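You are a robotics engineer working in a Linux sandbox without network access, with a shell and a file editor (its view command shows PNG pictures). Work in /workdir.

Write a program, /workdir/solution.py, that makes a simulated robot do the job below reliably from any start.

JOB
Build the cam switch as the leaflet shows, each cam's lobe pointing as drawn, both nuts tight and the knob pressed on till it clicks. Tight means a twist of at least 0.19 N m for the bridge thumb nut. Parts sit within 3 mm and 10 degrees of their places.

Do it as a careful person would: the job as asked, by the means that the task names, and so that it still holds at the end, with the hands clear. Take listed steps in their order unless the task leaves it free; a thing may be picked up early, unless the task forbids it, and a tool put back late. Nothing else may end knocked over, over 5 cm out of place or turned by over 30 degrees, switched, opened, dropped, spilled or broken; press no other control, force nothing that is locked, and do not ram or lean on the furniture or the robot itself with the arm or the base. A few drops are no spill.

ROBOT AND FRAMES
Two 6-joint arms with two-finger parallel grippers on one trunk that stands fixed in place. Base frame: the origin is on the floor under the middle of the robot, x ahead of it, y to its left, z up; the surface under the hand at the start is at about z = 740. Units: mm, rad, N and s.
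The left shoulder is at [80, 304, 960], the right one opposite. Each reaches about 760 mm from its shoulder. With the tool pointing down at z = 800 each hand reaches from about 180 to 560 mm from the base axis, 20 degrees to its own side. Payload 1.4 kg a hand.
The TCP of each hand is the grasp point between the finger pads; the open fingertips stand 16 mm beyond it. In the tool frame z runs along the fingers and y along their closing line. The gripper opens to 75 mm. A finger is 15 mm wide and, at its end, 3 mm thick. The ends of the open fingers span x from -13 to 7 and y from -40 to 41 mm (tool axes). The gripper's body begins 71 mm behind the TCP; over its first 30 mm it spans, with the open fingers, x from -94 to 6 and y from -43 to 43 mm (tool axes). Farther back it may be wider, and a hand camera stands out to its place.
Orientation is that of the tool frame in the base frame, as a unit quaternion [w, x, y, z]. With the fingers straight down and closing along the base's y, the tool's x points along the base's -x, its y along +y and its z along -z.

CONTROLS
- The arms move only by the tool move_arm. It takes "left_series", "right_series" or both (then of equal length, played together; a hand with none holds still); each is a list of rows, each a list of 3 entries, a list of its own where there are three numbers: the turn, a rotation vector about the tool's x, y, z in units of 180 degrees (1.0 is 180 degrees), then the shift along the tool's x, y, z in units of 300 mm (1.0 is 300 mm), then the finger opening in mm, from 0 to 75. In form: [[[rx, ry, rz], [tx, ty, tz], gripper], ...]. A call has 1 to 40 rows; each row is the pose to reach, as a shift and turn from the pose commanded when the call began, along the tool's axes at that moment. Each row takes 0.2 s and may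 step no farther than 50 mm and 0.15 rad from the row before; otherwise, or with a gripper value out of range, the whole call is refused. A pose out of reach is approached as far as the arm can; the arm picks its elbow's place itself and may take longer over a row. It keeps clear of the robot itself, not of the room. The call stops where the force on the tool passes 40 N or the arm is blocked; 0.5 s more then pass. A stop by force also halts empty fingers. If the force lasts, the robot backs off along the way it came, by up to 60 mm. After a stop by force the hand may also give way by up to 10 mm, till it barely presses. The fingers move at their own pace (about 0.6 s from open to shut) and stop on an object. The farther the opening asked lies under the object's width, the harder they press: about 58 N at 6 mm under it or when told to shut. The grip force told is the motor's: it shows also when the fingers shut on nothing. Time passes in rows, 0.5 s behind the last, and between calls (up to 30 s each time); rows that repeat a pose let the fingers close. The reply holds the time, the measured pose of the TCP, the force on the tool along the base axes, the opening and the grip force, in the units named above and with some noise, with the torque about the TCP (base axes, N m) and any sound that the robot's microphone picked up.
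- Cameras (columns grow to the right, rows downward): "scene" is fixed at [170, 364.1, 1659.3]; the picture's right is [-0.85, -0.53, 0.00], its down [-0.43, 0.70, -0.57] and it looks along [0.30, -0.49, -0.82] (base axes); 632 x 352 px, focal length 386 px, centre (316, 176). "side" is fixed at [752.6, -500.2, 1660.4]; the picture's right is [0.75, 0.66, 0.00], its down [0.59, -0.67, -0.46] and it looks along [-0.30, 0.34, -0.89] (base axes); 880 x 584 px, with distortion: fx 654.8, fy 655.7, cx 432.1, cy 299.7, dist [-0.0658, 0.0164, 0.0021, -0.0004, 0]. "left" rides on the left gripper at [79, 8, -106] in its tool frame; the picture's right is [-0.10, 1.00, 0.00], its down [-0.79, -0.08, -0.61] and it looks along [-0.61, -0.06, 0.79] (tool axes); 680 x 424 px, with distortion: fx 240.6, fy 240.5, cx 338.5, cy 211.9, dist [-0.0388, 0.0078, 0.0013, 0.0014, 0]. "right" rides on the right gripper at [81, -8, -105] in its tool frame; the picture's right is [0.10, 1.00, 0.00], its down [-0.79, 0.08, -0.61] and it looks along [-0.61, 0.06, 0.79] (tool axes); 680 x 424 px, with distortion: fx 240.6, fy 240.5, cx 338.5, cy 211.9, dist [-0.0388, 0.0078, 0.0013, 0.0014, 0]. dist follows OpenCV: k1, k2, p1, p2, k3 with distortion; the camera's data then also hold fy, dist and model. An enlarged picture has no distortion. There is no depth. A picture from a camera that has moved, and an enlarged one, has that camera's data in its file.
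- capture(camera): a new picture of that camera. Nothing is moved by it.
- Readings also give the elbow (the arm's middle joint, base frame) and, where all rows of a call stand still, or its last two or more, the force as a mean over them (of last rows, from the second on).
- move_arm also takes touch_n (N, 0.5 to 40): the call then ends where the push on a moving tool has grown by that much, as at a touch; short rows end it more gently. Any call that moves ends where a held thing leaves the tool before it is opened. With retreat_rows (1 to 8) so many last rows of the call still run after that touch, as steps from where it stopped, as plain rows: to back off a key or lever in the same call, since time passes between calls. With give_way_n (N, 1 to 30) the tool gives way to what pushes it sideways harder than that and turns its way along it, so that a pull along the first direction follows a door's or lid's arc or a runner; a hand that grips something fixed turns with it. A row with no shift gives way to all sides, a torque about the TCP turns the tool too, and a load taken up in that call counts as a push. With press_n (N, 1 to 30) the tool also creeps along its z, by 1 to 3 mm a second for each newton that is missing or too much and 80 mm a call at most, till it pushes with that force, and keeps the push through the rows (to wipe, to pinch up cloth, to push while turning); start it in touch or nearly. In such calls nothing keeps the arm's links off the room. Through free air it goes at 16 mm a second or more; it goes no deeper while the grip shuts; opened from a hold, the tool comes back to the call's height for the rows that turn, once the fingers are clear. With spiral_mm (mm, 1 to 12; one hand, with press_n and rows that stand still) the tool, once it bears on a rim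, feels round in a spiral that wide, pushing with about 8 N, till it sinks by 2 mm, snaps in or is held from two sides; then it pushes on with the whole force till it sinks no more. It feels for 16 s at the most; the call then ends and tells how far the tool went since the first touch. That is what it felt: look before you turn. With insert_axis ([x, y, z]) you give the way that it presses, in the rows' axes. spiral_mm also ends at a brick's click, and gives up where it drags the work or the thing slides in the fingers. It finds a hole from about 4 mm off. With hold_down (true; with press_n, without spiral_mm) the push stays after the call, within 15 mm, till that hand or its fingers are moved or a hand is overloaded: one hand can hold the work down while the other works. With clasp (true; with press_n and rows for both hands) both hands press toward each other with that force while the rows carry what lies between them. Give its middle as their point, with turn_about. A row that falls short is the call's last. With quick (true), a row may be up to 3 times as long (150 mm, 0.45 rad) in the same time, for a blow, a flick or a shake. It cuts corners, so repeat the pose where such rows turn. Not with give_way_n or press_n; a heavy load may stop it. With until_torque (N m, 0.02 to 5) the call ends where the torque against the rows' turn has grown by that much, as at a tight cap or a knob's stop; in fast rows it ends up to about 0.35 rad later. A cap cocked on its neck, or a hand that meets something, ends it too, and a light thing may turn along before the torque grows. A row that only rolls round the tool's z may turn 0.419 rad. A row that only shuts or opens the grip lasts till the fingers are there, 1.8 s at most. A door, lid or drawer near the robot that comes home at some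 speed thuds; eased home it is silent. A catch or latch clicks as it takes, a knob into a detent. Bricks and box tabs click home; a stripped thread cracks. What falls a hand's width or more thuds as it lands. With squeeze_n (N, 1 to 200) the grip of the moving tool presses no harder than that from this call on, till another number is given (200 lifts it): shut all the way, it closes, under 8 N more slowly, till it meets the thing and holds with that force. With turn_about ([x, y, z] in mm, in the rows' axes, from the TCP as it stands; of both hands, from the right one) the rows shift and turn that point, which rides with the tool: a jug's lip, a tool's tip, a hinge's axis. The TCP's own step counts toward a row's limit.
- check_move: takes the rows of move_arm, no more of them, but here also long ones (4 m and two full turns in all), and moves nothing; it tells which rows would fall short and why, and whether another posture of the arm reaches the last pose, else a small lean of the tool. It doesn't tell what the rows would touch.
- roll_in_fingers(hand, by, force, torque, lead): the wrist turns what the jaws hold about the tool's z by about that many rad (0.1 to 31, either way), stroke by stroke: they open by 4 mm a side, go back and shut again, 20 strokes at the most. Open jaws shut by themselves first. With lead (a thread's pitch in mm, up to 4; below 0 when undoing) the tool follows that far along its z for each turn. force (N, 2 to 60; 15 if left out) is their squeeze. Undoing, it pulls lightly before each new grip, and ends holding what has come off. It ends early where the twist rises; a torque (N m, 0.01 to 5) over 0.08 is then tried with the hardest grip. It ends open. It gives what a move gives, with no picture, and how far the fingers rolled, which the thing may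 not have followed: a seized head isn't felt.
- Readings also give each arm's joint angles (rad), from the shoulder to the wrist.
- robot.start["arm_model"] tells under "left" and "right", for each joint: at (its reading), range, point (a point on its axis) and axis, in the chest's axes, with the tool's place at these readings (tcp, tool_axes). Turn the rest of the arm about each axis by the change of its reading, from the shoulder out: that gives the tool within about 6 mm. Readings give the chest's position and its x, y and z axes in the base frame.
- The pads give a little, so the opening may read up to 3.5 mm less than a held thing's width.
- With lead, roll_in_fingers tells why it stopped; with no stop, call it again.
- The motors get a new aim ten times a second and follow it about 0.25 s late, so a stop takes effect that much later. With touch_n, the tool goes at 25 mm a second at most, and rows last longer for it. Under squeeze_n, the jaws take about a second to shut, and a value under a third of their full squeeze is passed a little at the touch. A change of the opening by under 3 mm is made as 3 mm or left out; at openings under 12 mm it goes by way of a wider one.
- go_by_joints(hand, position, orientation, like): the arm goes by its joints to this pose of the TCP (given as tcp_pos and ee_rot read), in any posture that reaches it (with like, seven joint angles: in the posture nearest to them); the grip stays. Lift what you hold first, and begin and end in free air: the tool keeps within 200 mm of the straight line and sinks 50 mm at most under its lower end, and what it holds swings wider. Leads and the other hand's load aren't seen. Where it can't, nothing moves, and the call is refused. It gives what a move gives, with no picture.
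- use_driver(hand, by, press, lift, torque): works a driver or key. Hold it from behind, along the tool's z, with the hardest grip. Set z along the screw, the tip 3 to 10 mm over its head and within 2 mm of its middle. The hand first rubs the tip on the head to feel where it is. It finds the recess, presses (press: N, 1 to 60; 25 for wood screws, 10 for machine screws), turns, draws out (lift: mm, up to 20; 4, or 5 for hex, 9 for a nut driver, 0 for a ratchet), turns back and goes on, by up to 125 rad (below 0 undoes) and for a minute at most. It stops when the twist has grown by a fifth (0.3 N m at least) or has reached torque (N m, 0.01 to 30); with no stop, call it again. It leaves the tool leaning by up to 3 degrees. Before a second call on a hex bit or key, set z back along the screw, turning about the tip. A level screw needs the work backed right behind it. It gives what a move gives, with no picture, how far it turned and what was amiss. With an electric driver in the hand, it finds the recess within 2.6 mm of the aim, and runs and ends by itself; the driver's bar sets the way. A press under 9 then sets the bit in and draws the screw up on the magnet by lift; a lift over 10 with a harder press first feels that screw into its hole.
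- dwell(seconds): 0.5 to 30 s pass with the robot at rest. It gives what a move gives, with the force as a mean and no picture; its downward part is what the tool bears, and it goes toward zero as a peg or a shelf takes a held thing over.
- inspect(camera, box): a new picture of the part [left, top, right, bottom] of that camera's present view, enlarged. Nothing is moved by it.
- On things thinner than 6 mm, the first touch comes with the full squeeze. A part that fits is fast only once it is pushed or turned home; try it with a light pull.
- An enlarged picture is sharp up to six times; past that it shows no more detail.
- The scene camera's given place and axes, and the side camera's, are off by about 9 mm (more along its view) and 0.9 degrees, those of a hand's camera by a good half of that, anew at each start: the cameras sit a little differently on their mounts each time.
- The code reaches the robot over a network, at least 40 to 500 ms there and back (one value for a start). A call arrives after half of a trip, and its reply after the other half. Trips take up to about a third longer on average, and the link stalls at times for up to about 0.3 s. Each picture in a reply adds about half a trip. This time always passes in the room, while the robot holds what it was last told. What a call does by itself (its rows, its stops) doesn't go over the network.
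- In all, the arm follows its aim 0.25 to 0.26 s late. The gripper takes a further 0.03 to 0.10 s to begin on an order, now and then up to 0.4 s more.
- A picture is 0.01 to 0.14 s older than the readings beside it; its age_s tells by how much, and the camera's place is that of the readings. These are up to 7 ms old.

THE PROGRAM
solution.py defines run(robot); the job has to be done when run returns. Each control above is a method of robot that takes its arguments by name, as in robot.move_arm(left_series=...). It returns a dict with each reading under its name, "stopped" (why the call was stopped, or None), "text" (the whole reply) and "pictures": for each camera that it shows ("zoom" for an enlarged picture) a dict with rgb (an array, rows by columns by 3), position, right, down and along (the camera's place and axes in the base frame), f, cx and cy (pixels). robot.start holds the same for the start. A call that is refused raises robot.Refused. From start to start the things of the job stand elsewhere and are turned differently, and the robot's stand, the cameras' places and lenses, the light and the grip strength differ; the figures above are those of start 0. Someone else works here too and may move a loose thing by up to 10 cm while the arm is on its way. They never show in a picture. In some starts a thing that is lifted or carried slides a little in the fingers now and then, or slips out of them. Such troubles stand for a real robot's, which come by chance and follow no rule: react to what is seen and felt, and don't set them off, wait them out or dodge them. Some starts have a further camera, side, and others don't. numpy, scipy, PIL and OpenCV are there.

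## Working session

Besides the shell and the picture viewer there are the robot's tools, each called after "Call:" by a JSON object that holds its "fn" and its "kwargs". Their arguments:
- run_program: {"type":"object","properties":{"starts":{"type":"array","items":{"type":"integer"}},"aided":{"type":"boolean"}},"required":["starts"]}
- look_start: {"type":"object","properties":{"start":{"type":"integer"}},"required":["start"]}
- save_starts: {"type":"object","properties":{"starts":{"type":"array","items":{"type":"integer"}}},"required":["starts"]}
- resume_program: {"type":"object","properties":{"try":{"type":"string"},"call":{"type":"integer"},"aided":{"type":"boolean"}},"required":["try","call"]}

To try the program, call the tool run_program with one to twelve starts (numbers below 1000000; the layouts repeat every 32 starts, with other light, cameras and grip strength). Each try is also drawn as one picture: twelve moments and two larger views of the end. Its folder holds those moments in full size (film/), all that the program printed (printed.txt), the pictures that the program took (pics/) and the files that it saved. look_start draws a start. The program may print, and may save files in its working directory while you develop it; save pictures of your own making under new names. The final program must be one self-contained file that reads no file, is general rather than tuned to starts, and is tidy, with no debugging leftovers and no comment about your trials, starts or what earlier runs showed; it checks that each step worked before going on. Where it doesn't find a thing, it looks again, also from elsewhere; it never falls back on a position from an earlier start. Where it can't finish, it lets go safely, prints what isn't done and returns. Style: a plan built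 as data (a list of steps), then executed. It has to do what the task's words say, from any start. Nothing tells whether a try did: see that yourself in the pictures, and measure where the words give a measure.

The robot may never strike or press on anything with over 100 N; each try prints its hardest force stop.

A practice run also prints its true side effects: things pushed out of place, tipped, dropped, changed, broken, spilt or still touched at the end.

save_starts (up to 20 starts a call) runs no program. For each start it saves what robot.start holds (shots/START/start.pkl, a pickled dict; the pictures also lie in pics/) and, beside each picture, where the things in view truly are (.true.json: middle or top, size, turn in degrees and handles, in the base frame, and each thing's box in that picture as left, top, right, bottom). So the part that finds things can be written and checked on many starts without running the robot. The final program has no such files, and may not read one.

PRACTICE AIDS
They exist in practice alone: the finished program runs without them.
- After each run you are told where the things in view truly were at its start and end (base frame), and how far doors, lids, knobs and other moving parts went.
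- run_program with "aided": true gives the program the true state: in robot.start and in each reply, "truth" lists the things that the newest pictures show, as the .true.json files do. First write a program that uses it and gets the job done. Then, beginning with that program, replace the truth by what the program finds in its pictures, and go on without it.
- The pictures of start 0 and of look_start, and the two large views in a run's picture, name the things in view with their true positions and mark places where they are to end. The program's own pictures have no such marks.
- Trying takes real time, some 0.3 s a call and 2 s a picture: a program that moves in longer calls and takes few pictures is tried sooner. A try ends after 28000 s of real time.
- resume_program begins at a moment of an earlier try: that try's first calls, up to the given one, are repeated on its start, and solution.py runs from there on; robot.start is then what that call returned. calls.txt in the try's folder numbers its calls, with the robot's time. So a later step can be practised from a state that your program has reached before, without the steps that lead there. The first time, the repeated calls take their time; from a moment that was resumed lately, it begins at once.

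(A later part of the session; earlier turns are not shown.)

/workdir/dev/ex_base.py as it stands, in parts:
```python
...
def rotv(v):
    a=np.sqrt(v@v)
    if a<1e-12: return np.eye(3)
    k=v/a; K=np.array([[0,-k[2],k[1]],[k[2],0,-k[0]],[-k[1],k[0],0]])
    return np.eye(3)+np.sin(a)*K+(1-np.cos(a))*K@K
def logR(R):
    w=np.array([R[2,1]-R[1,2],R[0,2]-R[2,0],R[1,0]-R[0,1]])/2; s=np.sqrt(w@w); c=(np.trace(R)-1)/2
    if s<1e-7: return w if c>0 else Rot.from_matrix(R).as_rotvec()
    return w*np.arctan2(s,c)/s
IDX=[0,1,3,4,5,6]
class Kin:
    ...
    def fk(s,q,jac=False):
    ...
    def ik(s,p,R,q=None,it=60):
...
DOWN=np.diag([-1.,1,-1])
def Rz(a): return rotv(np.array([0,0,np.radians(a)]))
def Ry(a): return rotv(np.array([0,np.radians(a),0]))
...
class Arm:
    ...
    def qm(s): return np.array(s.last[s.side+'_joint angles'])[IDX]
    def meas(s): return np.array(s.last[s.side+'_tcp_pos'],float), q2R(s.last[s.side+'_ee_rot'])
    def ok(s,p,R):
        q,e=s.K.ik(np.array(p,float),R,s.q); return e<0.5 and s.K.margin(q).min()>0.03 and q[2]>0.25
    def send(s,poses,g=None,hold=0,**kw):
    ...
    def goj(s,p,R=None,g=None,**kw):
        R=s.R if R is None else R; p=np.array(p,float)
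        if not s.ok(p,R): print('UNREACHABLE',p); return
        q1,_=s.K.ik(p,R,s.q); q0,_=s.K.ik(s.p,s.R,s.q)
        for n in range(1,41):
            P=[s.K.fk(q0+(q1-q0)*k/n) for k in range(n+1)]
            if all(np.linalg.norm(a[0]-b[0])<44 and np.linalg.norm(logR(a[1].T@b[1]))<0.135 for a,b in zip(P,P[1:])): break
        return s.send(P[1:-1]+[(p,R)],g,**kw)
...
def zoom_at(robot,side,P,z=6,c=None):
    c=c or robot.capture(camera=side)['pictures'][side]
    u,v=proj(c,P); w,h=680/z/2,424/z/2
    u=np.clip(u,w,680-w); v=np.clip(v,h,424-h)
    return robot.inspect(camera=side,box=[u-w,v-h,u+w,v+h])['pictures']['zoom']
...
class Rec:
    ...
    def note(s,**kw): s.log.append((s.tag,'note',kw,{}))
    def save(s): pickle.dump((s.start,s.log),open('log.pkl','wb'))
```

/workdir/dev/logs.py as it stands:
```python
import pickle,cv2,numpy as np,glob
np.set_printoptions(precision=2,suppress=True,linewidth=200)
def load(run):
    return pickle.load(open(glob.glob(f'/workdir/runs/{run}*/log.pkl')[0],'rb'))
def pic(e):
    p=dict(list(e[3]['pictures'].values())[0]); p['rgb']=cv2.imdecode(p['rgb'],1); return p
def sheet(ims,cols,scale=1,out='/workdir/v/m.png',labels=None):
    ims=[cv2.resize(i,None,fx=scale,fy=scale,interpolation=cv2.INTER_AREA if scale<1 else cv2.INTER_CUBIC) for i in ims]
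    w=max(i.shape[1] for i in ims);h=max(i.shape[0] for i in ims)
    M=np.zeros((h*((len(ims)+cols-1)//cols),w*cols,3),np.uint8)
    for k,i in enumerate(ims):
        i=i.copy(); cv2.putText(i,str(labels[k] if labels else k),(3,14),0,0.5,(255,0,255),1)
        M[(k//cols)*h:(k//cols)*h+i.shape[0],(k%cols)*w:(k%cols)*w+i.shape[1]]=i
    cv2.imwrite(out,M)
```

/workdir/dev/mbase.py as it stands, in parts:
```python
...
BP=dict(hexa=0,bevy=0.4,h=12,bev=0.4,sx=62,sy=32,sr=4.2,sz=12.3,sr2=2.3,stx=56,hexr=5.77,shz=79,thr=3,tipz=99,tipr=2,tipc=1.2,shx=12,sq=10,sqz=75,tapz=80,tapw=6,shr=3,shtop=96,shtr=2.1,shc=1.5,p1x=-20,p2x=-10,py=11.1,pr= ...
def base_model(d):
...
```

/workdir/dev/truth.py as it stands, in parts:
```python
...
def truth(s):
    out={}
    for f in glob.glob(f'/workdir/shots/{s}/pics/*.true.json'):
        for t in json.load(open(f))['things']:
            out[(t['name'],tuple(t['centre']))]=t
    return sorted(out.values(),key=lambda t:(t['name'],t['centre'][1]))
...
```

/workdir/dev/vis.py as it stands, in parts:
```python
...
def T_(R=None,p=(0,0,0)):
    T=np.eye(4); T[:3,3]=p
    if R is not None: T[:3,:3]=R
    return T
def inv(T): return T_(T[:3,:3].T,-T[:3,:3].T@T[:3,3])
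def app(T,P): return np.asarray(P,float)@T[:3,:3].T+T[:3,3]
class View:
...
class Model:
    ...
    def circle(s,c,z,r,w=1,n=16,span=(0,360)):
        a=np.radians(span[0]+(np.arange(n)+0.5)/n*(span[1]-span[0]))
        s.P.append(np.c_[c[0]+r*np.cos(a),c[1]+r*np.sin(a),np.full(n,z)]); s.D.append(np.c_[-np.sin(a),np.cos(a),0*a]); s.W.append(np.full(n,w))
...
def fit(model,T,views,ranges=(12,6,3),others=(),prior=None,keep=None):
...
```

```bash
cd /workdir; python3 - <<'E'
import re
s=open('dev/mbase.py').read()
s=re.sub(r"BP=dict\(.*\)\n","BP=dict(hexa=3.14159,bevy=1.1,h=11.85,bev=1.1,sx=62,sy=32,sr=4,sz=12.55,sr2=1.9,stx=56,hexr=6.03,shz=75,thr=2.9,tipz=95,tipr=2,tipc=1.2,shx=13,sq=10.03,sqz=71,tapz=74.9,tapw=5.9,shr=2.98,shtop=94,shtr=2,shc=1.5,p1x=-22.15,p2x=-11.85,py=11.1,pr=1.35,pz=73.5,pc=1.3,pr2=0.45,lw=68.8,lz0=3.1,lz1=9.3)\n",s,count=1)
open('dev/mbase.py','w').write(s)
E
cat > dev/a5.py <<'E'
import sys,time; sys.path.insert(0,'dev')
from logs import *; from kin import *; from mbase import *; from ba import *
from scipy.optimize import least_squares
st,L=load('008')
V=[];Hy=[];last=None
for e in L:
    if e[1]=='move_arm': last=e[3]
    if e[1]=='inspect' and e[0] in('views','hyst'): v=View(pic(e)); v.side=e[2]['camera']; v.rd=last; (V if e[0]=='views' else Hy).append(v)
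d,TT=pickle.load(open('dev/base1.pkl','rb')); m=base_model(BP); T0=T_(Rz(-90),[490,-9,740])
G=[V[i:i+2] for i in range(0,48,2)]
R=[fit(m,T,g,(4,2)) for T,g in zip(TT,G)]
for side in('right','left'):
    K=Kin(st,side); D=[(g[0],r[0]) for g,r in zip(G,R) if g[0].side==side and r[1]>0.7]
    def model(x,v):
        q=np.array(v.rd[side+'_joint angles'])[IDX]; p,Rr,J=K.fk(q,True)
        dq=x[:6]/57.3
        p2,R2=K.fk(q+dq)
        return T_(R2,p2)@inv(T_(Rr,p))@v.T@T_(rotv(x[9:12]/57.3),x[6:9])
    def res(x):
        r=[]
        for v,T in D:
            Tb=T0@T_(Rz(x[14]),[x[12],x[13],0]); E=inv(model(x,v))@Tb@inv(T)@v.T
            r+=list(app(E,[0,0,133])-[0,0,133])+list(logR(E[:3,:3])*200)
        return np.r_[r,x[:6]/2*.5,x[6:9]/4*.5,x[9:12]/.5*.5,x[12:]/.4*.5]
    s=least_squares(res,np.zeros(15)); print(side,s.x); print(s.fun[:-15].reshape(-1,6))
T=R[1][0]; out=[]
t=time.time()
for k,v in enumerate(Hy):
    T,s,_=fit(m,T,[v],(10,5,2) if k==0 else (5,2)); tcp=np.array(v.rd['right_tcp_pos'])
    if k%2==0: print(k,round(s,2),tcp,app(T0@inv(T),tcp)-tcp,np.degrees(logR((T0@inv(T))[:3,:3])))
print((time.time()-t)/len(Hy))
E
python3 dev/a5.py
```

```text
right [ 0.88  0.41  0.2   0.14  2.69  1.68 -5.37 -2.53 -3.34  0.18 -0.27  0.19  0.33 -0.48  0.  ]
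[[-0.5   0.88 -0.47 -0.36  0.06  0.55]
 [ 1.16  0.37 -0.39 -0.25  0.03 -0.3 ]
 [ 0.59 -0.19  0.33  0.6   0.02 -0.25]
 [-0.31  1.2  -0.25  0.3  -0.03 -0.43]
 [-0.28  0.02  0.52 -0.12 -0.21  0.27]
 [-0.18 -1.39  0.59  0.2   0.11 -0.27]
 [ 1.65 -1.83 -0.2   0.6   1.03 -0.78]
 [ 0.46  0.18  0.21  0.09  0.48 -0.54]
 [-0.79  1.85 -0.01 -1.14 -0.28  1.15]
 [-1.54 -0.18 -0.23 -0.04 -1.23  0.75]
 [-0.34 -0.95 -0.15  0.15 -0.02 -0.09]]
left [ 0.85 -0.4   1.55 -1.17  2.95  3.37 -4.24 -7.29  4.13  0.08  0.19 -0.02 -0.06 -0.06 -0.1 ]
[[-1.08  0.11 -1.52 -0.41 -0.71 -0.21]
 [-1.25 -0.3   0.11 -0.06  0.11  0.48]
 [-1.02 -0.01  0.09  0.6   0.23  0.42]
 [ 0.84  0.01  0.88 -0.07  0.33 -0.38]
 [ 0.35 -0.94  0.7   0.11 -0.18  0.29]
 [-1.32 -1.    0.01  0.41 -1.56  0.95]
 [ 0.22  1.19 -0.19  0.28 -0.35  0.58]
 [ 1.26  1.56  0.15 -0.87  0.45 -1.41]
 [ 1.46  0.07 -0.02 -0.09  1.62 -0.71]
 [ 0.48 -0.81 -0.16  0.03  0.14 -0.03]]
0 0.84 [485.1 -10.4 854. ] [-2.15 -6.57 -6.14] [-1.99 -0.13 -2.11]
2 0.84 [484.9 -11.  854.5] [-1.95 -6.45 -6.01] [-1.91 -0.1  -2.04]
4 0.84 [482.2 -12.  856. ] [-1.32 -6.89 -6.18] [-1.88 -0.13 -2.06]
6 0.84 [478.6 -12.9 855.5] [-0.94 -8.1  -6.13] [-1.85 -0.14 -2.15]
8 0.84 [476.  -15.1 858.4] [-0.63 -8.41 -5.54] [-1.83 -0.18 -2.21]
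10 0.84 [473.7 -17.4 859.1] [-0.64 -8.52 -5.65] [-1.82 -0.22 -2.24]
12 0.83 [467.4 -21.3 859.1] [-0.68 -8.91 -5.26] [-1.84 -0.29 -2.22]
14 0.84 [467.4 -21.4 859.1] [-0.87 -8.72 -5.03] [-1.89 -0.33 -2.24]
16 0.83 [467.7 -21.3 859.2] [-1.3  -8.32 -4.96] [-1.92 -0.32 -2.25]
18 0.83 [469.3 -21.9 859.5] [-1.88 -7.39 -4.92] [-2.01 -0.35 -2.17]
20 0.84 [472.4 -19.2 862.1] [-2.11 -6.91 -4.95] [-1.99 -0.3  -2.09]
22 0.83 [478.6 -14.2 867.9] [-2.27 -6.54 -4.73] [-1.91 -0.23 -2.11]
24 0.86 [482.3 -11.3 869.3] [-2.1  -6.77 -4.9 ] [-1.88 -0.17 -2.13]
26 0.85 [486.7  -8.8 871.6] [-1.95 -6.36 -5.16] [-1.84 -0.11 -2.13]
28 0.86 [491.9  -7.6 872. ] [-2.03 -6.42 -4.96] [-1.83 -0.09 -2.18]
30 0.87 [495.4  -5.2 873.1] [-1.8  -6.19 -5.52] [-1.82 -0.03 -2.17]
32 0.86 [500.8  -2.8 873.3] [-1.9  -6.31 -5.6 ] [-1.79  0.05 -2.18]
34 0.86 [503.   -1.5 871. ] [-1.89 -6.08 -5.78] [-1.81  0.05 -2.18]
36 0.83 [508.6  -1.2 870.6] [-1.9  -6.36 -5.93] [-1.8   0.11 -2.19]
38 0.84 [510.2  -0.5 871.6] [-1.78 -6.22 -6.25] [-1.71  0.12 -2.13]
40 0.84 [509.5   0.1 871.4] [-1.31 -6.88 -6.52] [-1.65  0.16 -2.12]
42 0.84 [506.   -0.8 868.1] [-0.65 -7.56 -6.48] [-1.66  0.17 -2.26]
44 0.83 [505.1  -3.  866.7] [-0.3  -8.48 -6.47] [-1.66  0.14 -2.33]
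46 0.82 [500.8  -5.8 864.3] [-0.26 -8.58 -6.63] [-1.71  0.11 -2.32]
48 0.85 [496.4  -9.1 860.8] [-0.27 -8.69 -6.24] [-1.74  0.05 -2.31]
50 0.85 [491.7  -9.5 859.5] [-0.31 -8.5  -6.22] [-1.75 -0.01 -2.31]
0.013779557668245755
```

```bash
cd /workdir; cat dev/ex_base.py > solution.py; cat >> solution.py <<'E'
def run(robot):
    robot=Rec(robot)
    try: main(robot)
    finally: robot.save()
def main(robot):
    H=Arm(robot,'left'); H.verbose=False
    R=Rz(-70)@Ry(-20)@DOWN; H.goj([500,60,900],R,hold=2); q0=H.q.copy()
    def go(qs,**kw):
        H.send([H.K.fk(q) for q in qs],**kw); robot.note(q=qs[-1])
    def dith(q,A,n=14): go([q+np.radians(A)*(-1)**(k//2)*(1-(k//2)/(n/2)) for k in range(n)]+[q])
    A0=np.array([1.0,3.2,2.2,3,2.5,2.5])
    for j in range(5):
        robot.tag=f'c'; dith(q0,A0)
        robot.tag=f'j{j}'; e=np.eye(6)[j]; st=[0.04,0.1,0.07,0.08,0.07][j]
        for a in list(range(0,45))+list(range(45,-10,-1)): go([q0+np.radians(a*st)*e])
    robot.tag='dith'
    rng=np.random.default_rng(0)
    for n in (14,24,38):
        robot.tag=f'dith{n}'
        for k in range(10): dith(q0+np.radians(rng.normal(0,0.5,6)),A0,n)
    robot.tag='dwell'
    go([q0+np.radians([1,3,2,3,2,2])])
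    for k in range(6): H.last=robot.dwell(seconds=3); robot.note(q=q0)
E
```

```text
(no output)
```

Call:
{"fn": "run_program", "kwargs": {"starts": [9]}}

```text
start 9: the program crashed; ended at 4 s after 2 calls; force stops 0; side effects: none; picture: runs/009_start9/film.png
truly, at the start (base frame, mm): cam switch base middle [490.0, -9.0, 789.0], turned -90.0 degrees; fibre barrier middle [550.0, 283.0, 757.0], turned -90.0 degrees; lever switch middle [632.0, 315.0, 750.0], turned 92.0 degrees; red cam middle [477.0, -173.0, 756.0], turned 0.0 degrees; fibre barrier middle [550.0, 231.0, 757.0], turned -90.0 degrees; lever switch middle [459.0, 319.0, 750.0], turned 148.0 degrees; yellow cam middle [597.0, -387.0, 748.0], turned -156.0 degrees; fibre barrier middle [550.0, 179.0, 757.0], turned -90.0 degrees; lever switch middle [428.0, 188.0, 751.0], turned -72.0 degrees; blue cam middle [483.0, -355.0, 748.0], turned -95.0 degrees; fibre barrier middle [550.0, 127.0, 757.0], turned -90.0 degrees; lever switch middle [480.0, 129.0, 753.0], turned -90.0 degrees; white cam middle [555.0, -188.0, 756.0], turned 38.0 degrees; switch bridge middle [633.0, -241.0, 752.0], turned -104.0 degrees; bridge thumb nut middle [574.0, 346.0, 747.0], turned -87.0 degrees; bridge thumb nut middle [479.0, 170.0, 755.0], turned 7.0 degrees
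truly, at the end (base frame, mm): cam switch base middle [490.0, -9.0, 789.0], turned -90.0 degrees; fibre barrier middle [550.0, 283.0, 757.0], turned -90.0 degrees; lever switch middle [632.0, 315.0, 750.0], turned 92.0 degrees; red cam middle [477.0, -173.0, 756.0], turned 0.0 degrees; fibre barrier middle [550.0, 231.0, 757.0], turned -90.0 degrees; lever switch middle [459.0, 319.0, 750.0], turned 148.0 degrees; yellow cam middle [597.0, -387.0, 748.0], turned -156.0 degrees; fibre barrier middle [550.0, 179.0, 757.0], turned -90.0 degrees; lever switch middle [428.0, 188.0, 751.0], turned -72.0 degrees; blue cam middle [483.0, -355.0, 748.0], turned -95.0 degrees; fibre barrier middle [550.0, 127.0, 757.0], turned -90.0 degrees; lever switch middle [480.0, 129.0, 753.0], turned -90.0 degrees; white cam middle [555.0, -188.0, 756.0], turned 38.0 degrees; switch bridge middle [633.0, -241.0, 752.0], turned -104.0 degrees; bridge thumb nut middle [574.0, 346.0, 747.0], turned -87.0 degrees; bridge thumb nut middle [479.0, 170.0, 755.0], turned 7.0 degrees
Traceback (most recent call last):
  File "solution.py", line 111, in run
    try: main(robot)
         ~~~~^^^^^^^
  File "solution.py", line 121, in main
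    robot.tag=f'c'; dith(q0,A0)
                    ~~~~^^^^^^^
  File "solution.py", line 118, in dith
    def dith(q,A,n=14): go([q+np.radians(A)*(-1)**(k//2)*(1-(k//2)/(n/2)) for k in range(n)]+[q])
                        ~~^^^^^^^^^^^^^^^^^^^^^^^^^^^^^^^^^^^^^^^^^^^^^^^^^^^^^^^^^^^^^^^^^^^^^^^
  File "solution.py", line 117, in go
    H.send([H.K.fk(q) for q in qs],**kw); robot.note(q=qs[-1])
    ~~~~~~^^^^^^^^^^^^^^^^^^^^^^^^^^^^^^
  File "solution.py", line 62, in send
    s.last=s.r.move_arm(**{s.side+'_series':rows},**kw)
           ~~~~~~~~~~~~^^^^^^^^^^^^^^^^^^^^^^^^^^^^^^^^
  File "solution.py", line 103, in f
    r=getattr(s.r,n)(**kw); d=dict(r)
Refused: row 1 steps farther than a row can; nothing moved
```

```bash
cd /workdir; python3 - <<'E'
s=open('solution.py').read()
s=s.replace("go([q+np.radians(A)*(-1)**(k//2)*(1-(k//2)/(n/2)) for k in range(n)]+[q])","go([q+np.radians(A)*[0,1,1,0,-1,-1][k%6]*(1-k/(n+8)) for k in range(n)]+[q])")
s=s.replace("A0=np.array([1.0,3.2,2.2,3,2.5,2.5])","A0=np.array([1.0,3.2,-2.0,-2.6,2.0,2.0])")
open('solution.py','w').write(s)
E
cat > dev/a6.py <<'E'
import sys; sys.path.insert(0,'dev')
from logs import *; from kin import *
st,L=load(sys.argv[1]); K=Kin(st,'left'); D={}
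for e in L:
    if e[1]!='note': last=e[3]
    else:
        D.setdefault(e[0],[]).append(np.r_[e[2]['q'],np.array(last['left_joint angles'])[IDX],last['left_tcp_pos']])
im=np.full((420,1900,3),255,np.uint8)
for j in range(5):
    a=np.array(D[f'j{j}']); J=K.fk(a[0,:6],True)[2][:3,j]
    c=(a[:,j]-a[0,j])*np.linalg.norm(J); m=(a[:,12:]-a[0,12:])@J/np.linalg.norm(J)
    o=np.array([70+380*j,330]); s=280/c.max(); P=(np.c_[c,-m]*s+o).astype(int)
    cv2.polylines(im,[P],False,(255,0,0))
    for p in P: cv2.circle(im,tuple(p),2,(0,0,255),-1)
    print(j,'step mm',round(c[1],2),np.round(np.diff(m),1)[10:45].tolist())
cv2.imwrite('v/m.png',im)
for k in D:
    if k.startswith('d'):
        a=np.array(D[k]); print(k); E=a[:,12:]-[K.fk(q)[0] for q in a[:,:6]]
        print(' mean',E.mean(0),'sd',E.std(0),'q mean',np.degrees(a[:,6:12]-a[:,:6]).mean(0),'q sd',np.degrees(a[:,6:12]-a[:,:6]).std(0))
print(np.array(D['dwell'])[:,12:])
E
```

```text
(no output)
```

Call:
{"fn": "run_program", "kwargs": {"starts": [9]}}

```text
start 9: the program crashed; ended at 760 s after 537 calls; force stops 0; side effects: none; picture: runs/010_start9/film.png
truly, at the start (base frame, mm): cam switch base middle [490.0, -9.0, 789.0], turned -90.0 degrees; fibre barrier middle [550.0, 283.0, 757.0], turned -90.0 degrees; lever switch middle [632.0, 315.0, 750.0], turned 92.0 degrees; red cam middle [477.0, -173.0, 756.0], turned 0.0 degrees; fibre barrier middle [550.0, 231.0, 757.0], turned -90.0 degrees; lever switch middle [459.0, 319.0, 750.0], turned 148.0 degrees; yellow cam middle [597.0, -387.0, 748.0], turned -156.0 degrees; fibre barrier middle [550.0, 179.0, 757.0], turned -90.0 degrees; lever switch middle [428.0, 188.0, 751.0], turned -72.0 degrees; blue cam middle [483.0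, -355.0, 748.0], turned -95.0 degrees; fibre barrier middle [550.0, 127.0, 757.0], turned -90.0 degrees; lever switch middle [480.0, 129.0, 753.0], turned -90.0 degrees; white cam middle [555.0, -188.0, 756.0], turned 38.0 degrees; switch bridge middle [633.0, -241.0, 752.0], turned -104.0 degrees; bridge thumb nut middle [574.0, 346.0, 747.0], turned -87.0 degrees; bridge thumb nut middle [479.0, 170.0, 755.0], turned 7.0 degrees
truly, at the end (base frame, mm): cam switch base middle [490.0, -9.0, 789.0], turned -90.0 degrees; fibre barrier middle [550.0, 283.0, 757.0], turned -90.0 degrees; lever switch middle [632.0, 315.0, 750.0], turned 92.0 degrees; red cam middle [477.0, -173.0, 756.0], turned 0.0 degrees; fibre barrier middle [550.0, 231.0, 757.0], turned -90.0 degrees; lever switch middle [459.0, 319.0, 750.0], turned 148.0 degrees; yellow cam middle [597.0, -387.0, 748.0], turned -156.0 degrees; fibre barrier middle [550.0, 179.0, 757.0], turned -90.0 degrees; lever switch middle [428.0, 188.0, 751.0], turned -72.0 degrees; blue cam middle [483.0, -355.0, 748.0], turned -95.0 degrees; fibre barrier middle [550.0, 127.0, 757.0], turned -90.0 degrees; lever switch middle [480.0, 129.0, 753.0], turned -90.0 degrees; white cam middle [555.0, -188.0, 756.0], turned 38.0 degrees; switch bridge middle [633.0, -241.0, 752.0], turned -104.0 degrees; bridge thumb nut middle [574.0, 346.0, 747.0], turned -87.0 degrees; bridge thumb nut middle [479.0, 170.0, 755.0], turned 7.0 degrees
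Traceback (most recent call last):
  File "solution.py", line 111, in run
    try: main(robot)
         ~~~~^^^^^^^
  File "solution.py", line 130, in main
    go([q0+np.radians([1,3,2,3,2,2])])
    ~~^^^^^^^^^^^^^^^^^^^^^^^^^^^^^^^^
  File "solution.py", line 117, in go
    H.send([H.K.fk(q) for q in qs],**kw); robot.note(q=qs[-1])
    ~~~~~~^^^^^^^^^^^^^^^^^^^^^^^^^^^^^^
  File "solution.py", line 62, in send
    s.last=s.r.move_arm(**{s.side+'_series':rows},**kw)
           ~~~~~~~~~~~~^^^^^^^^^^^^^^^^^^^^^^^^^^^^^^^^
  File "solution.py", line 103, in f
    r=getattr(s.r,n)(**kw); d=dict(r)
Refused: row 1 steps farther than a row can; nothing moved
```

```bash
cd /workdir; python3 dev/a6.py 010
```

```text
0 step mm 0.35 [0.3, 0.2, 0.2, 0.1, 0.2, 0.3, 0.1, 0.1, 0.0, 0.4, 0.2, 1.3, 0.9, 0.2, 0.1, 0.1, 0.3, 0.2, 0.1, 0.1, 0.1, 0.9, 0.2, 1.0, 0.1, 1.5, 0.1, 0.2, 0.3, 1.5, 0.1, 0.1, 0.3, 0.3, 0.1]
1 step mm 0.85 [0.4, 0.0, 0.1, 0.1, 1.9, 0.1, 0.1, 0.1, -3.1, -0.1, 0.3, 0.1, 0.1, 0.4, 1.8, 0.1, 0.1, 2.8, 0.4, 1.5, 2.0, 0.1, 0.1, 0.2, 0.4, 0.2, 0.2, 0.3, 4.4, 0.1, 0.2, 0.6, 0.4, 2.2, 3.9]
2 step mm 0.45 [-0.1, -0.1, -0.0, -0.2, -0.2, -0.0, -0.0, -0.0, 0.0, 0.1, -0.1, 0.1, -0.1, 0.0, 0.1, 2.5, 0.1, 0.1, 0.2, 0.0, -0.1, 0.0, 0.1, 0.0, -0.1, -0.1, 0.1, 0.1, 0.1, 3.0, 0.1, 0.2, 0.1, 0.0, 3.1]
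3 step mm 0.34 [-0.1, -0.0, 1.4, 0.5, -0.0, 0.0, -0.0, 0.4, 0.1, -0.0, 0.5, 0.6, -0.0, -0.0, 0.0, 1.5, 0.4, 0.0, -0.1, 0.4, 0.4, -0.0, -0.1, -0.0, -0.0, 1.3, 0.8, -0.1, -0.0, 0.0, -0.0, 0.1, 0.0, 1.3, 1.1]
4 step mm 0.21 [0.0, 0.0, -0.7, 0.4, -0.0, 0.0, 0.0, 0.4, 0.3, 0.0, 0.0, 0.4, 0.4, 0.0, 0.0, 0.4, 0.0, -0.0, 0.3, 0.5, 0.6, 0.1, -0.0, -0.1, 0.0, 0.6, 0.4, 0.8, -0.2, -0.0, 0.5, 0.0, 0.4, 0.3, -0.0]
dith14
 mean [-0.65  1.2  -2.19] sd [1.23 1.   2.1 ] q mean [-0.11  0.36 -0.23  0.49  0.02 -0.18] q sd [0.09 0.28 0.41 0.16 0.08 0.09]
dith24
 mean [-0.75  1.17 -2.76] sd [1.11 1.02 1.84] q mean [-0.1   0.28  0.07  0.22  0.09 -0.09] q sd [0.1  0.17 0.24 0.21 0.07 0.11]
dith38
 mean [-1.    1.44 -2.54] sd [1.04 0.78 2.54] q mean [-0.11  0.18  0.2   0.25  0.03 -0.16] q sd [0.05 0.23 0.38 0.17 0.09 0.09]Traceback (most recent call last):
  File "/workdir/dev/a6.py", line 21, in <module>
    print(np.array(D['dwell'])[:,12:])
                   ~^^^^^^^^^
KeyError: 'dwell'
```

View /workdir/v/m.png

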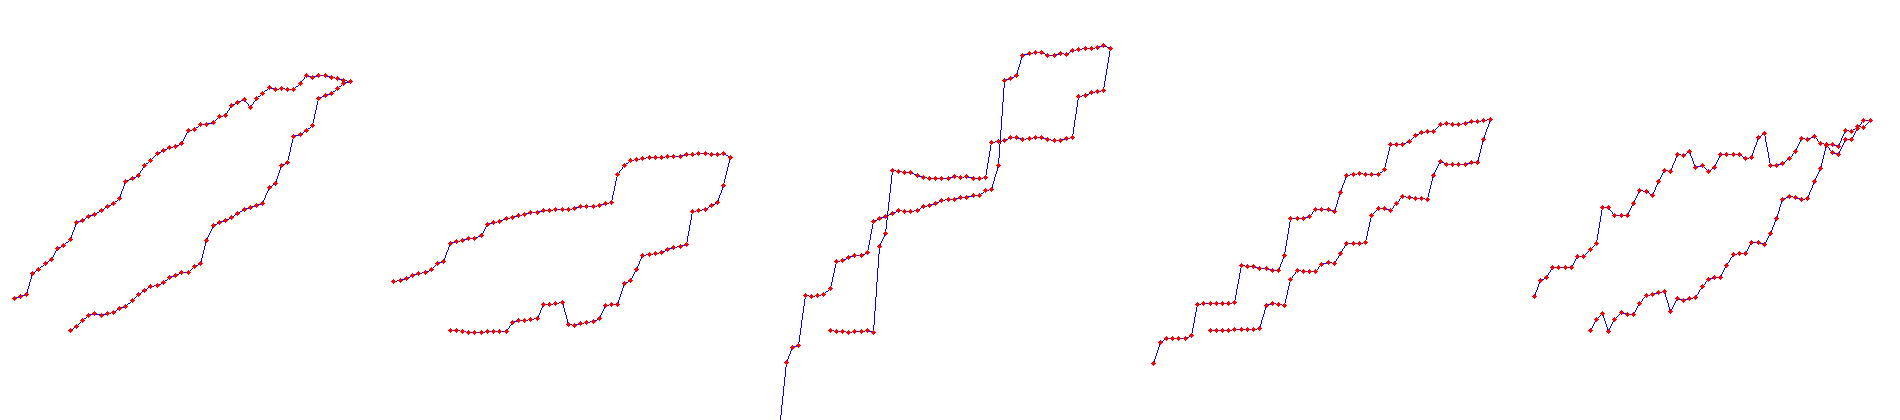

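```bash
cd /workdir; cat dev/ex_base.py > solution.py; cat >> solution.py <<'E'
def run(robot):
    robot=Rec(robot)
    try: main(robot)
    finally: robot.save()
def main(robot):
    H=Arm(robot,'left'); H.verbose=False
    R=Rz(-70)@Ry(-20)@DOWN; H.goj([500,60,900],R,hold=2); q0=H.q.copy()
    def qnow():
        return H.K.ik(*H.meas(),H.qm())[0]
    H.send([H.meas()])
    for j,As in enumerate([(0.4,0.6,0.8,1.0),(1.6,2.0,2.4,2.8),(0.6,0.9,1.2,1.5),(1.0,1.4,1.7,2.0,2.4,3.0),(0.8,1.1,1.4,1.7,2.0,2.6),(0.8,1.1,1.4,1.7,2.0,2.6)]):
        e=np.eye(6)[j]
        for A in As:
            out=[]
            for sg in (1,1,1,1,-1,-1,-1,-1):
                q=qnow(); p0=H.meas()[0]; J=H.K.fk(q,True)[2][:3,j]
                H.send([H.K.fk(q+e*np.radians(A*sg)),H.K.fk(q)]); d=H.meas()[0]-p0; u=J/np.linalg.norm(J)
                out.append(f'{d@u:.1f}({np.linalg.norm(d-u*(d@u)):.1f})')
            print(j,A,'mm/deg',round(np.linalg.norm(J)/57.3,1),' '.join(out),flush=True)
    H.send([H.meas()])
    for k in range(5): H.last=robot.dwell(seconds=5); print(H.meas()[0],end=' ')
E
```

```text
(no output)
```

Call:
{"fn": "run_program", "kwargs": {"starts": [3]}}

```text
start 3: the program ran to its end; ended at 347 s after 248 calls; force stops 0; side effects: none; picture: runs/011_start3/film.png
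truly, at the start (base frame, mm): cam switch base middle [542.0, 85.0, 789.0], turned -77.0 degrees; fibre barrier middle [550.0, 383.0, 757.0], turned -90.0 degrees; lever switch middle [623.0, 393.0, 753.0], turned 128.0 degrees; red cam middle [438.0, -101.0, 756.0], turned 148.0 degrees; fibre barrier middle [550.0, 331.0, 757.0], turned -90.0 degrees; lever switch middle [480.0, 332.0, 753.0], turned -90.0 degrees; yellow cam middle [543.0, -239.0, 753.0], turned -64.0 degrees; fibre barrier middle [550.0, 279.0, 757.0], turned -90.0 degrees; lever switch middle [627.0, 262.0, 753.0], turned 12.0 degrees; blue cam middle [478.0, -262.0, 748.0], turned -86.0 degrees; fibre barrier middle [550.0, 227.0, 757.0], turned -90.0 degrees; lever switch middle [429.0, 343.0, 751.0], turned 139.0 degrees; white cam middle [541.0, -73.0, 756.0], turned 0.0 degrees; switch bridge middle [625.0, -146.0, 752.0], turned 95.0 degrees; bridge thumb nut middle [601.0, 445.0, 747.0], turned 1.0 degrees; bridge thumb nut middle [644.0, 199.0, 749.0], turned 89.0 degrees
truly, at the end (base frame, mm): cam switch base middle [542.0, 85.0, 789.0], turned -77.0 degrees; fibre barrier middle [550.0, 383.0, 757.0], turned -90.0 degrees; lever switch middle [623.0, 393.0, 753.0], turned 128.0 degrees; red cam middle [438.0, -101.0, 756.0], turned 148.0 degrees; fibre barrier middle [550.0, 331.0, 757.0], turned -90.0 degrees; lever switch middle [480.0, 332.0, 753.0], turned -90.0 degrees; yellow cam middle [543.0, -239.0, 753.0], turned -64.0 degrees; fibre barrier middle [550.0, 279.0, 757.0], turned -90.0 degrees; lever switch middle [627.0, 262.0, 753.0], turned 12.0 degrees; blue cam middle [478.0, -262.0, 748.0], turned -86.0 degrees; fibre barrier middle [550.0, 227.0, 757.0],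 turned -90.0 degrees; lever switch middle [429.0, 343.0, 751.0], turned 139.0 degrees; white cam middle [541.0, -73.0, 756.0], turned 0.0 degrees; switch bridge middle [625.0, -146.0, 752.0], turned 95.0 degrees; bridge thumb nut middle [601.0, 445.0, 747.0], turned 1.0 degrees; bridge thumb nut middle [644.0, 199.0, 749.0], turned 89.0 degrees

1 1.6 mm/deg 8.3 0.3(0.1) -0.0(0.3) 0.0(0.1) 0.1(0.1) -0.3(0.0) -0.1(0.3) -0.1(0.4) -0.0(0.1)
1 2.0 mm/deg 8.3 0.1(0.0) 0.0(0.1) 0.1(0.1) -0.2(0.4) -0.2(0.0) -0.1(0.0) -0.0(0.3) -0.1(0.1)
1 2.4 mm/deg 8.3 0.4(0.1) 0.0(0.4) 0.1(0.1) 0.1(0.1) -0.1(0.4) -0.0(0.4) -0.1(0.3) 0.0(0.1)
1 2.8 mm/deg 8.3 0.2(0.3) 0.1(0.1) 1.0(0.5) 0.1(0.4) -0.7(0.1) -0.2(0.2) -0.9(0.6) 0.0(0.2)
2 0.6 mm/deg 6.4 0.1(0.2) -0.1(0.6) 0.1(0.3) 0.0(0.2) -0.1(0.2) -0.1(0.1) -0.2(0.1) 0.0(0.3)
2 0.9 mm/deg 6.4 0.0(0.4) 0.1(0.3) 0.2(0.4) 0.7(0.2) 0.1(0.2) -0.0(0.3) -0.1(0.5) -0.1(0.2)
2 1.2 mm/deg 6.4 0.1(0.1) -0.0(0.1) 0.0(0.4) 0.0(0.0) 0.0(0.2) -1.2(0.2) -0.1(0.2) 0.0(0.6)
2 1.5 mm/deg 6.4 6.1(0.3) 0.1(0.2) 0.1(0.4) 3.1(0.4) 0.1(0.1) 0.0(0.4) 0.0(0.2) -0.0(0.1)
3 1.0 mm/deg 4.3 0.1(0.0) 0.0(0.2) 0.0(0.1) 1.1(0.5) 0.0(0.1) -0.5(0.1) 0.0(0.2) -0.3(0.2)
3 1.4 mm/deg 4.3 1.7(0.1) 0.7(0.2) 1.7(0.2) -0.0(0.1) -0.4(0.1) -0.9(0.4) -0.3(0.4) -0.2(0.4)
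3 1.7 mm/deg 4.3 0.6(0.4) 2.1(0.2) 1.9(0.2) 1.7(0.4) -1.9(0.2) -1.8(0.9) -1.6(1.0) -1.8(0.2)
3 2.0 mm/deg 4.3 2.1(0.1) 1.4(0.5) 0.8(0.9) 0.4(0.2) -1.7(0.4) -2.3(0.7) -2.6(0.3) -2.9(0.3)
3 2.4 mm/deg 4.3 2.9(0.4) 2.6(0.7) 2.1(0.2) 2.9(0.4) -2.0(0.6) -1.5(0.5) -2.1(0.3) -2.2(0.3)
3 3.0 mm/deg 4.3 2.9(0.3) 2.6(1.0) 2.6(2.4) 3.4(0.5) -4.6(0.2) -3.3(0.7) -3.3(0.3) -2.5(0.2)
4 0.8 mm/deg 2.9 -0.0(0.9) 0.4(0.0) 0.1(0.0) 0.2(0.3) -0.4(0.0) 0.2(0.0) -0.5(0.1) 0.1(0.0)
4 1.1 mm/deg 2.9 0.1(0.1) 0.2(0.0) 0.3(0.1) -0.3(0.1) -0.1(0.0) -0.4(0.0) 0.0(0.0) 0.1(0.1)
4 1.4 mm/deg 2.9 0.1(0.0) 0.8(0.0) 0.1(0.0) 0.0(0.0) -0.3(0.1) 0.1(0.0) -0.6(0.1) -0.1(0.1)
4 1.7 mm/deg 2.9 0.8(0.1) 0.5(0.2) 0.3(0.1) 0.8(0.2) -0.1(0.1) 0.1(0.0) -0.1(0.1) -0.4(0.0)
4 2.0 mm/deg 2.9 0.6(0.1) 1.0(0.2) 0.9(0.2) 0.8(0.2) -0.0(0.1) -0.4(0.0) -0.1(0.1) -0.3(0.1)
4 2.6 mm/deg 2.9 1.5(1.7) 1.3(0.5) 1.3(0.0) 1.5(0.2) -0.6(0.1) -0.5(0.3) -0.6(0.2) -0.9(0.3)
5 0.8 mm/deg 0.8 0.0(0.0) 0.0(0.0) 0.0(0.0) 0.1(0.0) -0.1(0.1) 0.2(0.2) 0.1(0.1) 0.0(0.1)
5 1.1 mm/deg 0.8 -0.0(0.1) 0.6(0.4) -0.0(0.1) -0.0(0.1) 0.3(0.1) 0.2(0.2) -0.2(0.2) 0.6(0.6)
5 1.4 mm/deg 0.8 0.2(0.1) 0.1(0.1) 0.1(0.1) 0.1(0.0) -0.2(0.2) 0.1(0.1) -0.1(0.5) -0.1(0.1)
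5 1.7 mm/deg 0.8 0.4(0.1) 0.1(0.1) 0.3(0.1) 0.4(0.3) 0.1(0.0) 0.0(0.1) 0.0(0.1) -0.0(0.1)
5 2.0 mm/deg 0.8 0.2(0.1) 0.5(0.3) 0.3(0.1) 0.2(0.1) 0.0(0.1) -0.3(0.1) 0.2(0.2) -0.4(0.3)
5 2.6 mm/deg 0.8 0.3(0.1) 0.4(0.2) 0.6(0.1) 0.5(0.3) -0.3(0.1) -0.3(0.2) -0.3(0.0) -0.6(0.1)
[485.9  69.  884.7] [485.9  69.  884.7] [485.8  69.  884.7] [485.8  69.  884.7] [485.8  68.9 884.7]
```

```bash
cd /workdir
cat dev/ex_base.py > solution.py; cat >> solution.py <<'E'
def run(robot):
    robot=Rec(robot); t=time.time()
    try: main(robot)
    finally: robot.save(); print('real',t%10000,time.time()-t,len(robot.log))
def main(robot):
    A=Arm(robot,'right'); B=Arm(robot,'left'); A.verbose=B.verbose=False
    TT={}
    for H,sg in ((A,-1),(B,1)):
        H.goj([400,280*sg,960],Ry(-18)@DOWN,g=75,hold=1)
        robot.tag='survey'
        c=robot.capture(camera=H.side)
        for t in c['truth']: TT[(t['name'],tuple(t['centre']))]=t
        for b in ([0,0,340,212],[170,0,510,212],[340,0,680,212]): robot.inspect(camera=H.side,box=b)
        robot.tag='finger'
        H.goj([380,280*sg,900],DOWN,g=75,hold=1)
        robot.inspect(camera=H.side,box=[240,125,440,250])
        H.go(H.p,g=0,hold=3); robot.inspect(camera=H.side,box=[240,125,440,250]);  H.go(H.p,g=75,hold=3)
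    b=np.array([t for t in TT.values() if t['name']=='cam switch base'][0]['centre'])
    for H,sg in ((A,1),(B,-1)):
        robot.tag='views'
        for (yaw,tilt,dz,back) in [(0,25,110,0),(50,25,110,20),(95,25,110,50),(40,50,90,20),(-25,35,120,40),(30,8,130,90)]:
            R=Rz(sg*yaw)@Ry(-tilt)@DOWN
            for extra_ in (0,30,60,90,120):
                p=b+[0,0,dz]-(back+extra_)*np.array([0.8,0.6*sg,0])
                if H.ok(p,R): break
            else: continue
            H.goj(p,R,hold=1)
            c=robot.capture(camera=H.side)['pictures'][H.side]
            zoom_at(robot,H.side,b+[0,0,-10],2.2,c)
        for t in TT.values():
            if (t['name'][-3:] in('cam','dge'))!=(H is A) or t['name'].endswith('base'): continue
            P=np.array(t['centre']); robot.tag='part'
            if t['name'].endswith('barrier') and P[1]%104>52: continue
            az=np.degrees(np.arctan2(P[1]+300*sg,P[0]-60))
            for tilt in (5,12,20,28,36,44):
                R=Rz(az)@Ry(-tilt)@DOWN; p=P+[0,0,45]
                if H.ok(p,R): break
            H.goj([*p[:2],880],R) if H.ok([*p[:2],880],R) else H.goj([*(p[:2]-[40,0]),880],R)
            H.go(p,R,hold=1); robot.note(t=t)
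            c=robot.capture(camera=H.side)['pictures'][H.side]
            zoom_at(robot,H.side,P,2.2 if t['name'].endswith('dge') else 4,c)
            H.go(p+[-40,0,70])
        H.goj([330,-300*sg,950],DOWN)
E
```

```text
(no output)
```

Call:
{"fn": "run_program", "kwargs": {"starts": [3,4,14], "aided": true}}

```text
start 3: the program ran to its end; ended at 157 s after 123 calls; force stops 0; side effects: none; picture: runs/012_start3/film.png
truly, at the start (base frame, mm): cam switch base middle [542.0, 85.0, 789.0], turned -77.0 degrees; fibre barrier middle [550.0, 383.0, 757.0], turned -90.0 degrees; lever switch middle [623.0, 393.0, 753.0], turned 128.0 degrees; red cam middle [438.0, -101.0, 756.0], turned 148.0 degrees; fibre barrier middle [550.0, 331.0, 757.0], turned -90.0 degrees; lever switch middle [480.0, 332.0, 753.0], turned -90.0 degrees; yellow cam middle [543.0, -239.0, 753.0], turned -64.0 degrees; fibre barrier middle [550.0, 279.0, 757.0], turned -90.0 degrees; lever switch middle [627.0, 262.0, 753.0], turned 12.0 degrees; blue cam middle [478.0, -262.0, 748.0], turned -86.0 degrees; fibre barrier middle [550.0, 227.0, 757.0], turned -90.0 degrees; lever switch middle [429.0, 343.0, 751.0], turned 139.0 degrees; white cam middle [541.0, -73.0, 756.0], turned 0.0 degrees; switch bridge middle [625.0, -146.0, 752.0], turned 95.0 degrees; bridge thumb nut middle [601.0, 445.0, 747.0], turned 1.0 degrees; bridge thumb nut middle [644.0, 199.0, 749.0], turned 89.0 degrees
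truly, at the end (base frame, mm): cam switch base middle [542.0, 85.0, 789.0], turned -77.0 degrees; fibre barrier middle [550.0, 383.0, 757.0], turned -90.0 degrees; lever switch middle [623.0, 393.0, 753.0], turned 128.0 degrees; red cam middle [438.0, -101.0, 756.0], turned 148.0 degrees; fibre barrier middle [550.0, 331.0, 757.0], turned -90.0 degrees; lever switch middle [480.0, 332.0, 753.0], turned -90.0 degrees; yellow cam middle [543.0, -239.0, 753.0], turned -64.0 degrees; fibre barrier middle [550.0, 279.0, 757.0], turned -90.0 degrees; lever switch middle [627.0, 262.0, 753.0], turned 12.0 degrees; blue cam middle [478.0, -262.0, 748.0], turned -86.0 degrees; fibre barrier middle [550.0, 227.0, 757.0], turned -90.0 degrees; lever switch middle [429.0, 343.0, 751.0], turned 139.0 degrees; white cam middle [541.0, -73.0, 756.0], turned 0.0 degrees; switch bridge middle [625.0, -146.0, 752.0], turned 95.0 degrees; bridge thumb nut middle [601.0, 445.0, 747.0], turned 1.0 degrees; bridge thumb nut middle [644.0, 199.0, 749.0], turned 89.0 degrees
real 2226.122969388962 205.5473062992096 136

start 4: the program ran to its end; ended at 107 s after 123 calls; force stops 0; side effects: none; picture: runs/012_start4/film.png
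truly, at the start (base frame, mm): cam switch base middle [531.0, -4.0, 789.0], turned -83.0 degrees; fibre barrier middle [550.0, 283.0, 757.0], turned -90.0 degrees; lever switch middle [570.0, 330.0, 745.0], turned -40.0 degrees; red cam middle [532.0, -197.0, 756.0], turned -94.0 degrees; fibre barrier middle [550.0, 231.0, 757.0], turned -90.0 degrees; lever switch middle [504.0, 343.0, 745.0], turned -161.0 degrees; yellow cam middle [443.0, -286.0, 756.0], turned -80.0 degrees; fibre barrier middle [550.0, 179.0, 757.0], turned -90.0 degrees; lever switch middle [424.0, 287.0, 747.0], turned -180.0 degrees; blue cam middle [612.0, -254.0, 756.0], turned 153.0 degrees; fibre barrier middle [550.0, 127.0, 757.0], turned -90.0 degrees; lever switch middle [598.0, 129.0, 753.0], turned -56.0 degrees; white cam middle [584.0, -195.0, 756.0], turned -66.0 degrees; switch bridge middle [481.0, -364.0, 744.0], turned -8.0 degrees; bridge thumb nut middle [480.0, 242.0, 755.0], turned 92.0 degrees; bridge thumb nut middle [422.0, 231.0, 752.0], turned -96.0 degrees
truly, at the end (base frame, mm): cam switch base middle [531.0, -4.0, 789.0], turned -83.0 degrees; fibre barrier middle [550.0, 283.0, 757.0], turned -90.0 degrees; lever switch middle [570.0, 330.0, 745.0], turned -40.0 degrees; red cam middle [532.0, -197.0, 756.0], turned -94.0 degrees; fibre barrier middle [550.0, 231.0, 757.0], turned -90.0 degrees; lever switch middle [504.0, 343.0, 745.0], turned -161.0 degrees; yellow cam middle [443.0, -286.0, 756.0], turned -80.0 degrees; fibre barrier middle [550.0, 179.0, 757.0], turned -90.0 degrees; lever switch middle [424.0, 287.0, 747.0], turned -180.0 degrees; blue cam middle [612.0, -254.0, 756.0], turned 153.0 degrees; fibre barrier middle [550.0, 127.0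, 757.0], turned -90.0 degrees; lever switch middle [598.0, 129.0, 753.0], turned -56.0 degrees; white cam middle [584.0, -195.0, 756.0], turned -66.0 degrees; switch bridge middle [481.0, -364.0, 744.0], turned -8.0 degrees; bridge thumb nut middle [480.0, 242.0, 755.0], turned 92.0 degrees; bridge thumb nut middle [422.0, 231.0, 752.0], turned -96.0 degrees
real 2228.122053384781 152.20317697525024 136

start 14: the program ran to its end; ended at 131 s after 123 calls; force stops 0; side effects: none; picture: runs/012_start14/film.png
truly, at the start (base frame, mm): cam switch base middle [496.0, 162.0, 789.0], turned -81.0 degrees; fibre barrier middle [550.0, 483.0, 757.0], turned -90.0 degrees; lever switch middle [499.0, 546.0, 745.0], turned -169.0 degrees; red cam middle [476.0, 27.0, 756.0], turned 0.0 degrees; fibre barrier middle [550.0, 431.0, 757.0], turned -90.0 degrees; lever switch middle [563.0, 557.0, 745.0], turned -58.0 degrees; yellow cam middle [440.0, -184.0, 748.0], turned 176.0 degrees; fibre barrier middle [550.0, 379.0, 757.0], turned -90.0 degrees; lever switch middle [480.0, 381.0, 753.0], turned -90.0 degrees; blue cam middle [668.0, -73.0, 748.0], turned 33.0 degrees; fibre barrier middle [550.0, 327.0, 757.0], turned -90.0 degrees; lever switch middle [480.0, 329.0, 753.0], turned -90.0 degrees; white cam middle [540.0, 27.0, 756.0], turned 0.0 degrees; switch bridge middle [448.0, -34.0, 752.0], turned -11.0 degrees; bridge thumb nut middle [644.0, 439.0, 749.0], turned 85.0 degrees; bridge thumb nut middle [609.0, 365.0, 755.0], turned -90.0 degrees
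truly, at the end (base frame, mm): cam switch base middle [496.0, 162.0, 789.0], turned -81.0 degrees; fibre barrier middle [550.0, 483.0, 757.0], turned -90.0 degrees; lever switch middle [499.0, 546.0, 745.0], turned -169.0 degrees; red cam middle [476.0, 27.0, 756.0], turned 0.0 degrees; fibre barrier middle [550.0, 431.0, 757.0], turned -90.0 degrees; lever switch middle [563.0, 557.0, 745.0], turned -58.0 degrees; yellow cam middle [440.0, -184.0, 748.0], turned 176.0 degrees; fibre barrier middle [550.0, 379.0, 757.0], turned -90.0 degrees; lever switch middle [480.0, 381.0, 753.0], turned -90.0 degrees; blue cam middle [668.0, -73.0, 748.0], turned 33.0 degrees; fibre barrier middle [550.0, 327.0, 757.0], turned -90.0 degrees; lever switch middle [480.0, 329.0, 753.0], turned -90.0 degrees; white cam middle [540.0, 27.0, 756.0], turned 0.0 degrees; switch bridge middle [448.0, -34.0, 752.0], turned -11.0 degrees; bridge thumb nut middle [644.0, 439.0, 749.0], turned 85.0 degrees; bridge thumb nut middle [609.0, 365.0, 755.0], turned -90.0 degrees
real 2226.120894908905 183.7133412361145 136
```

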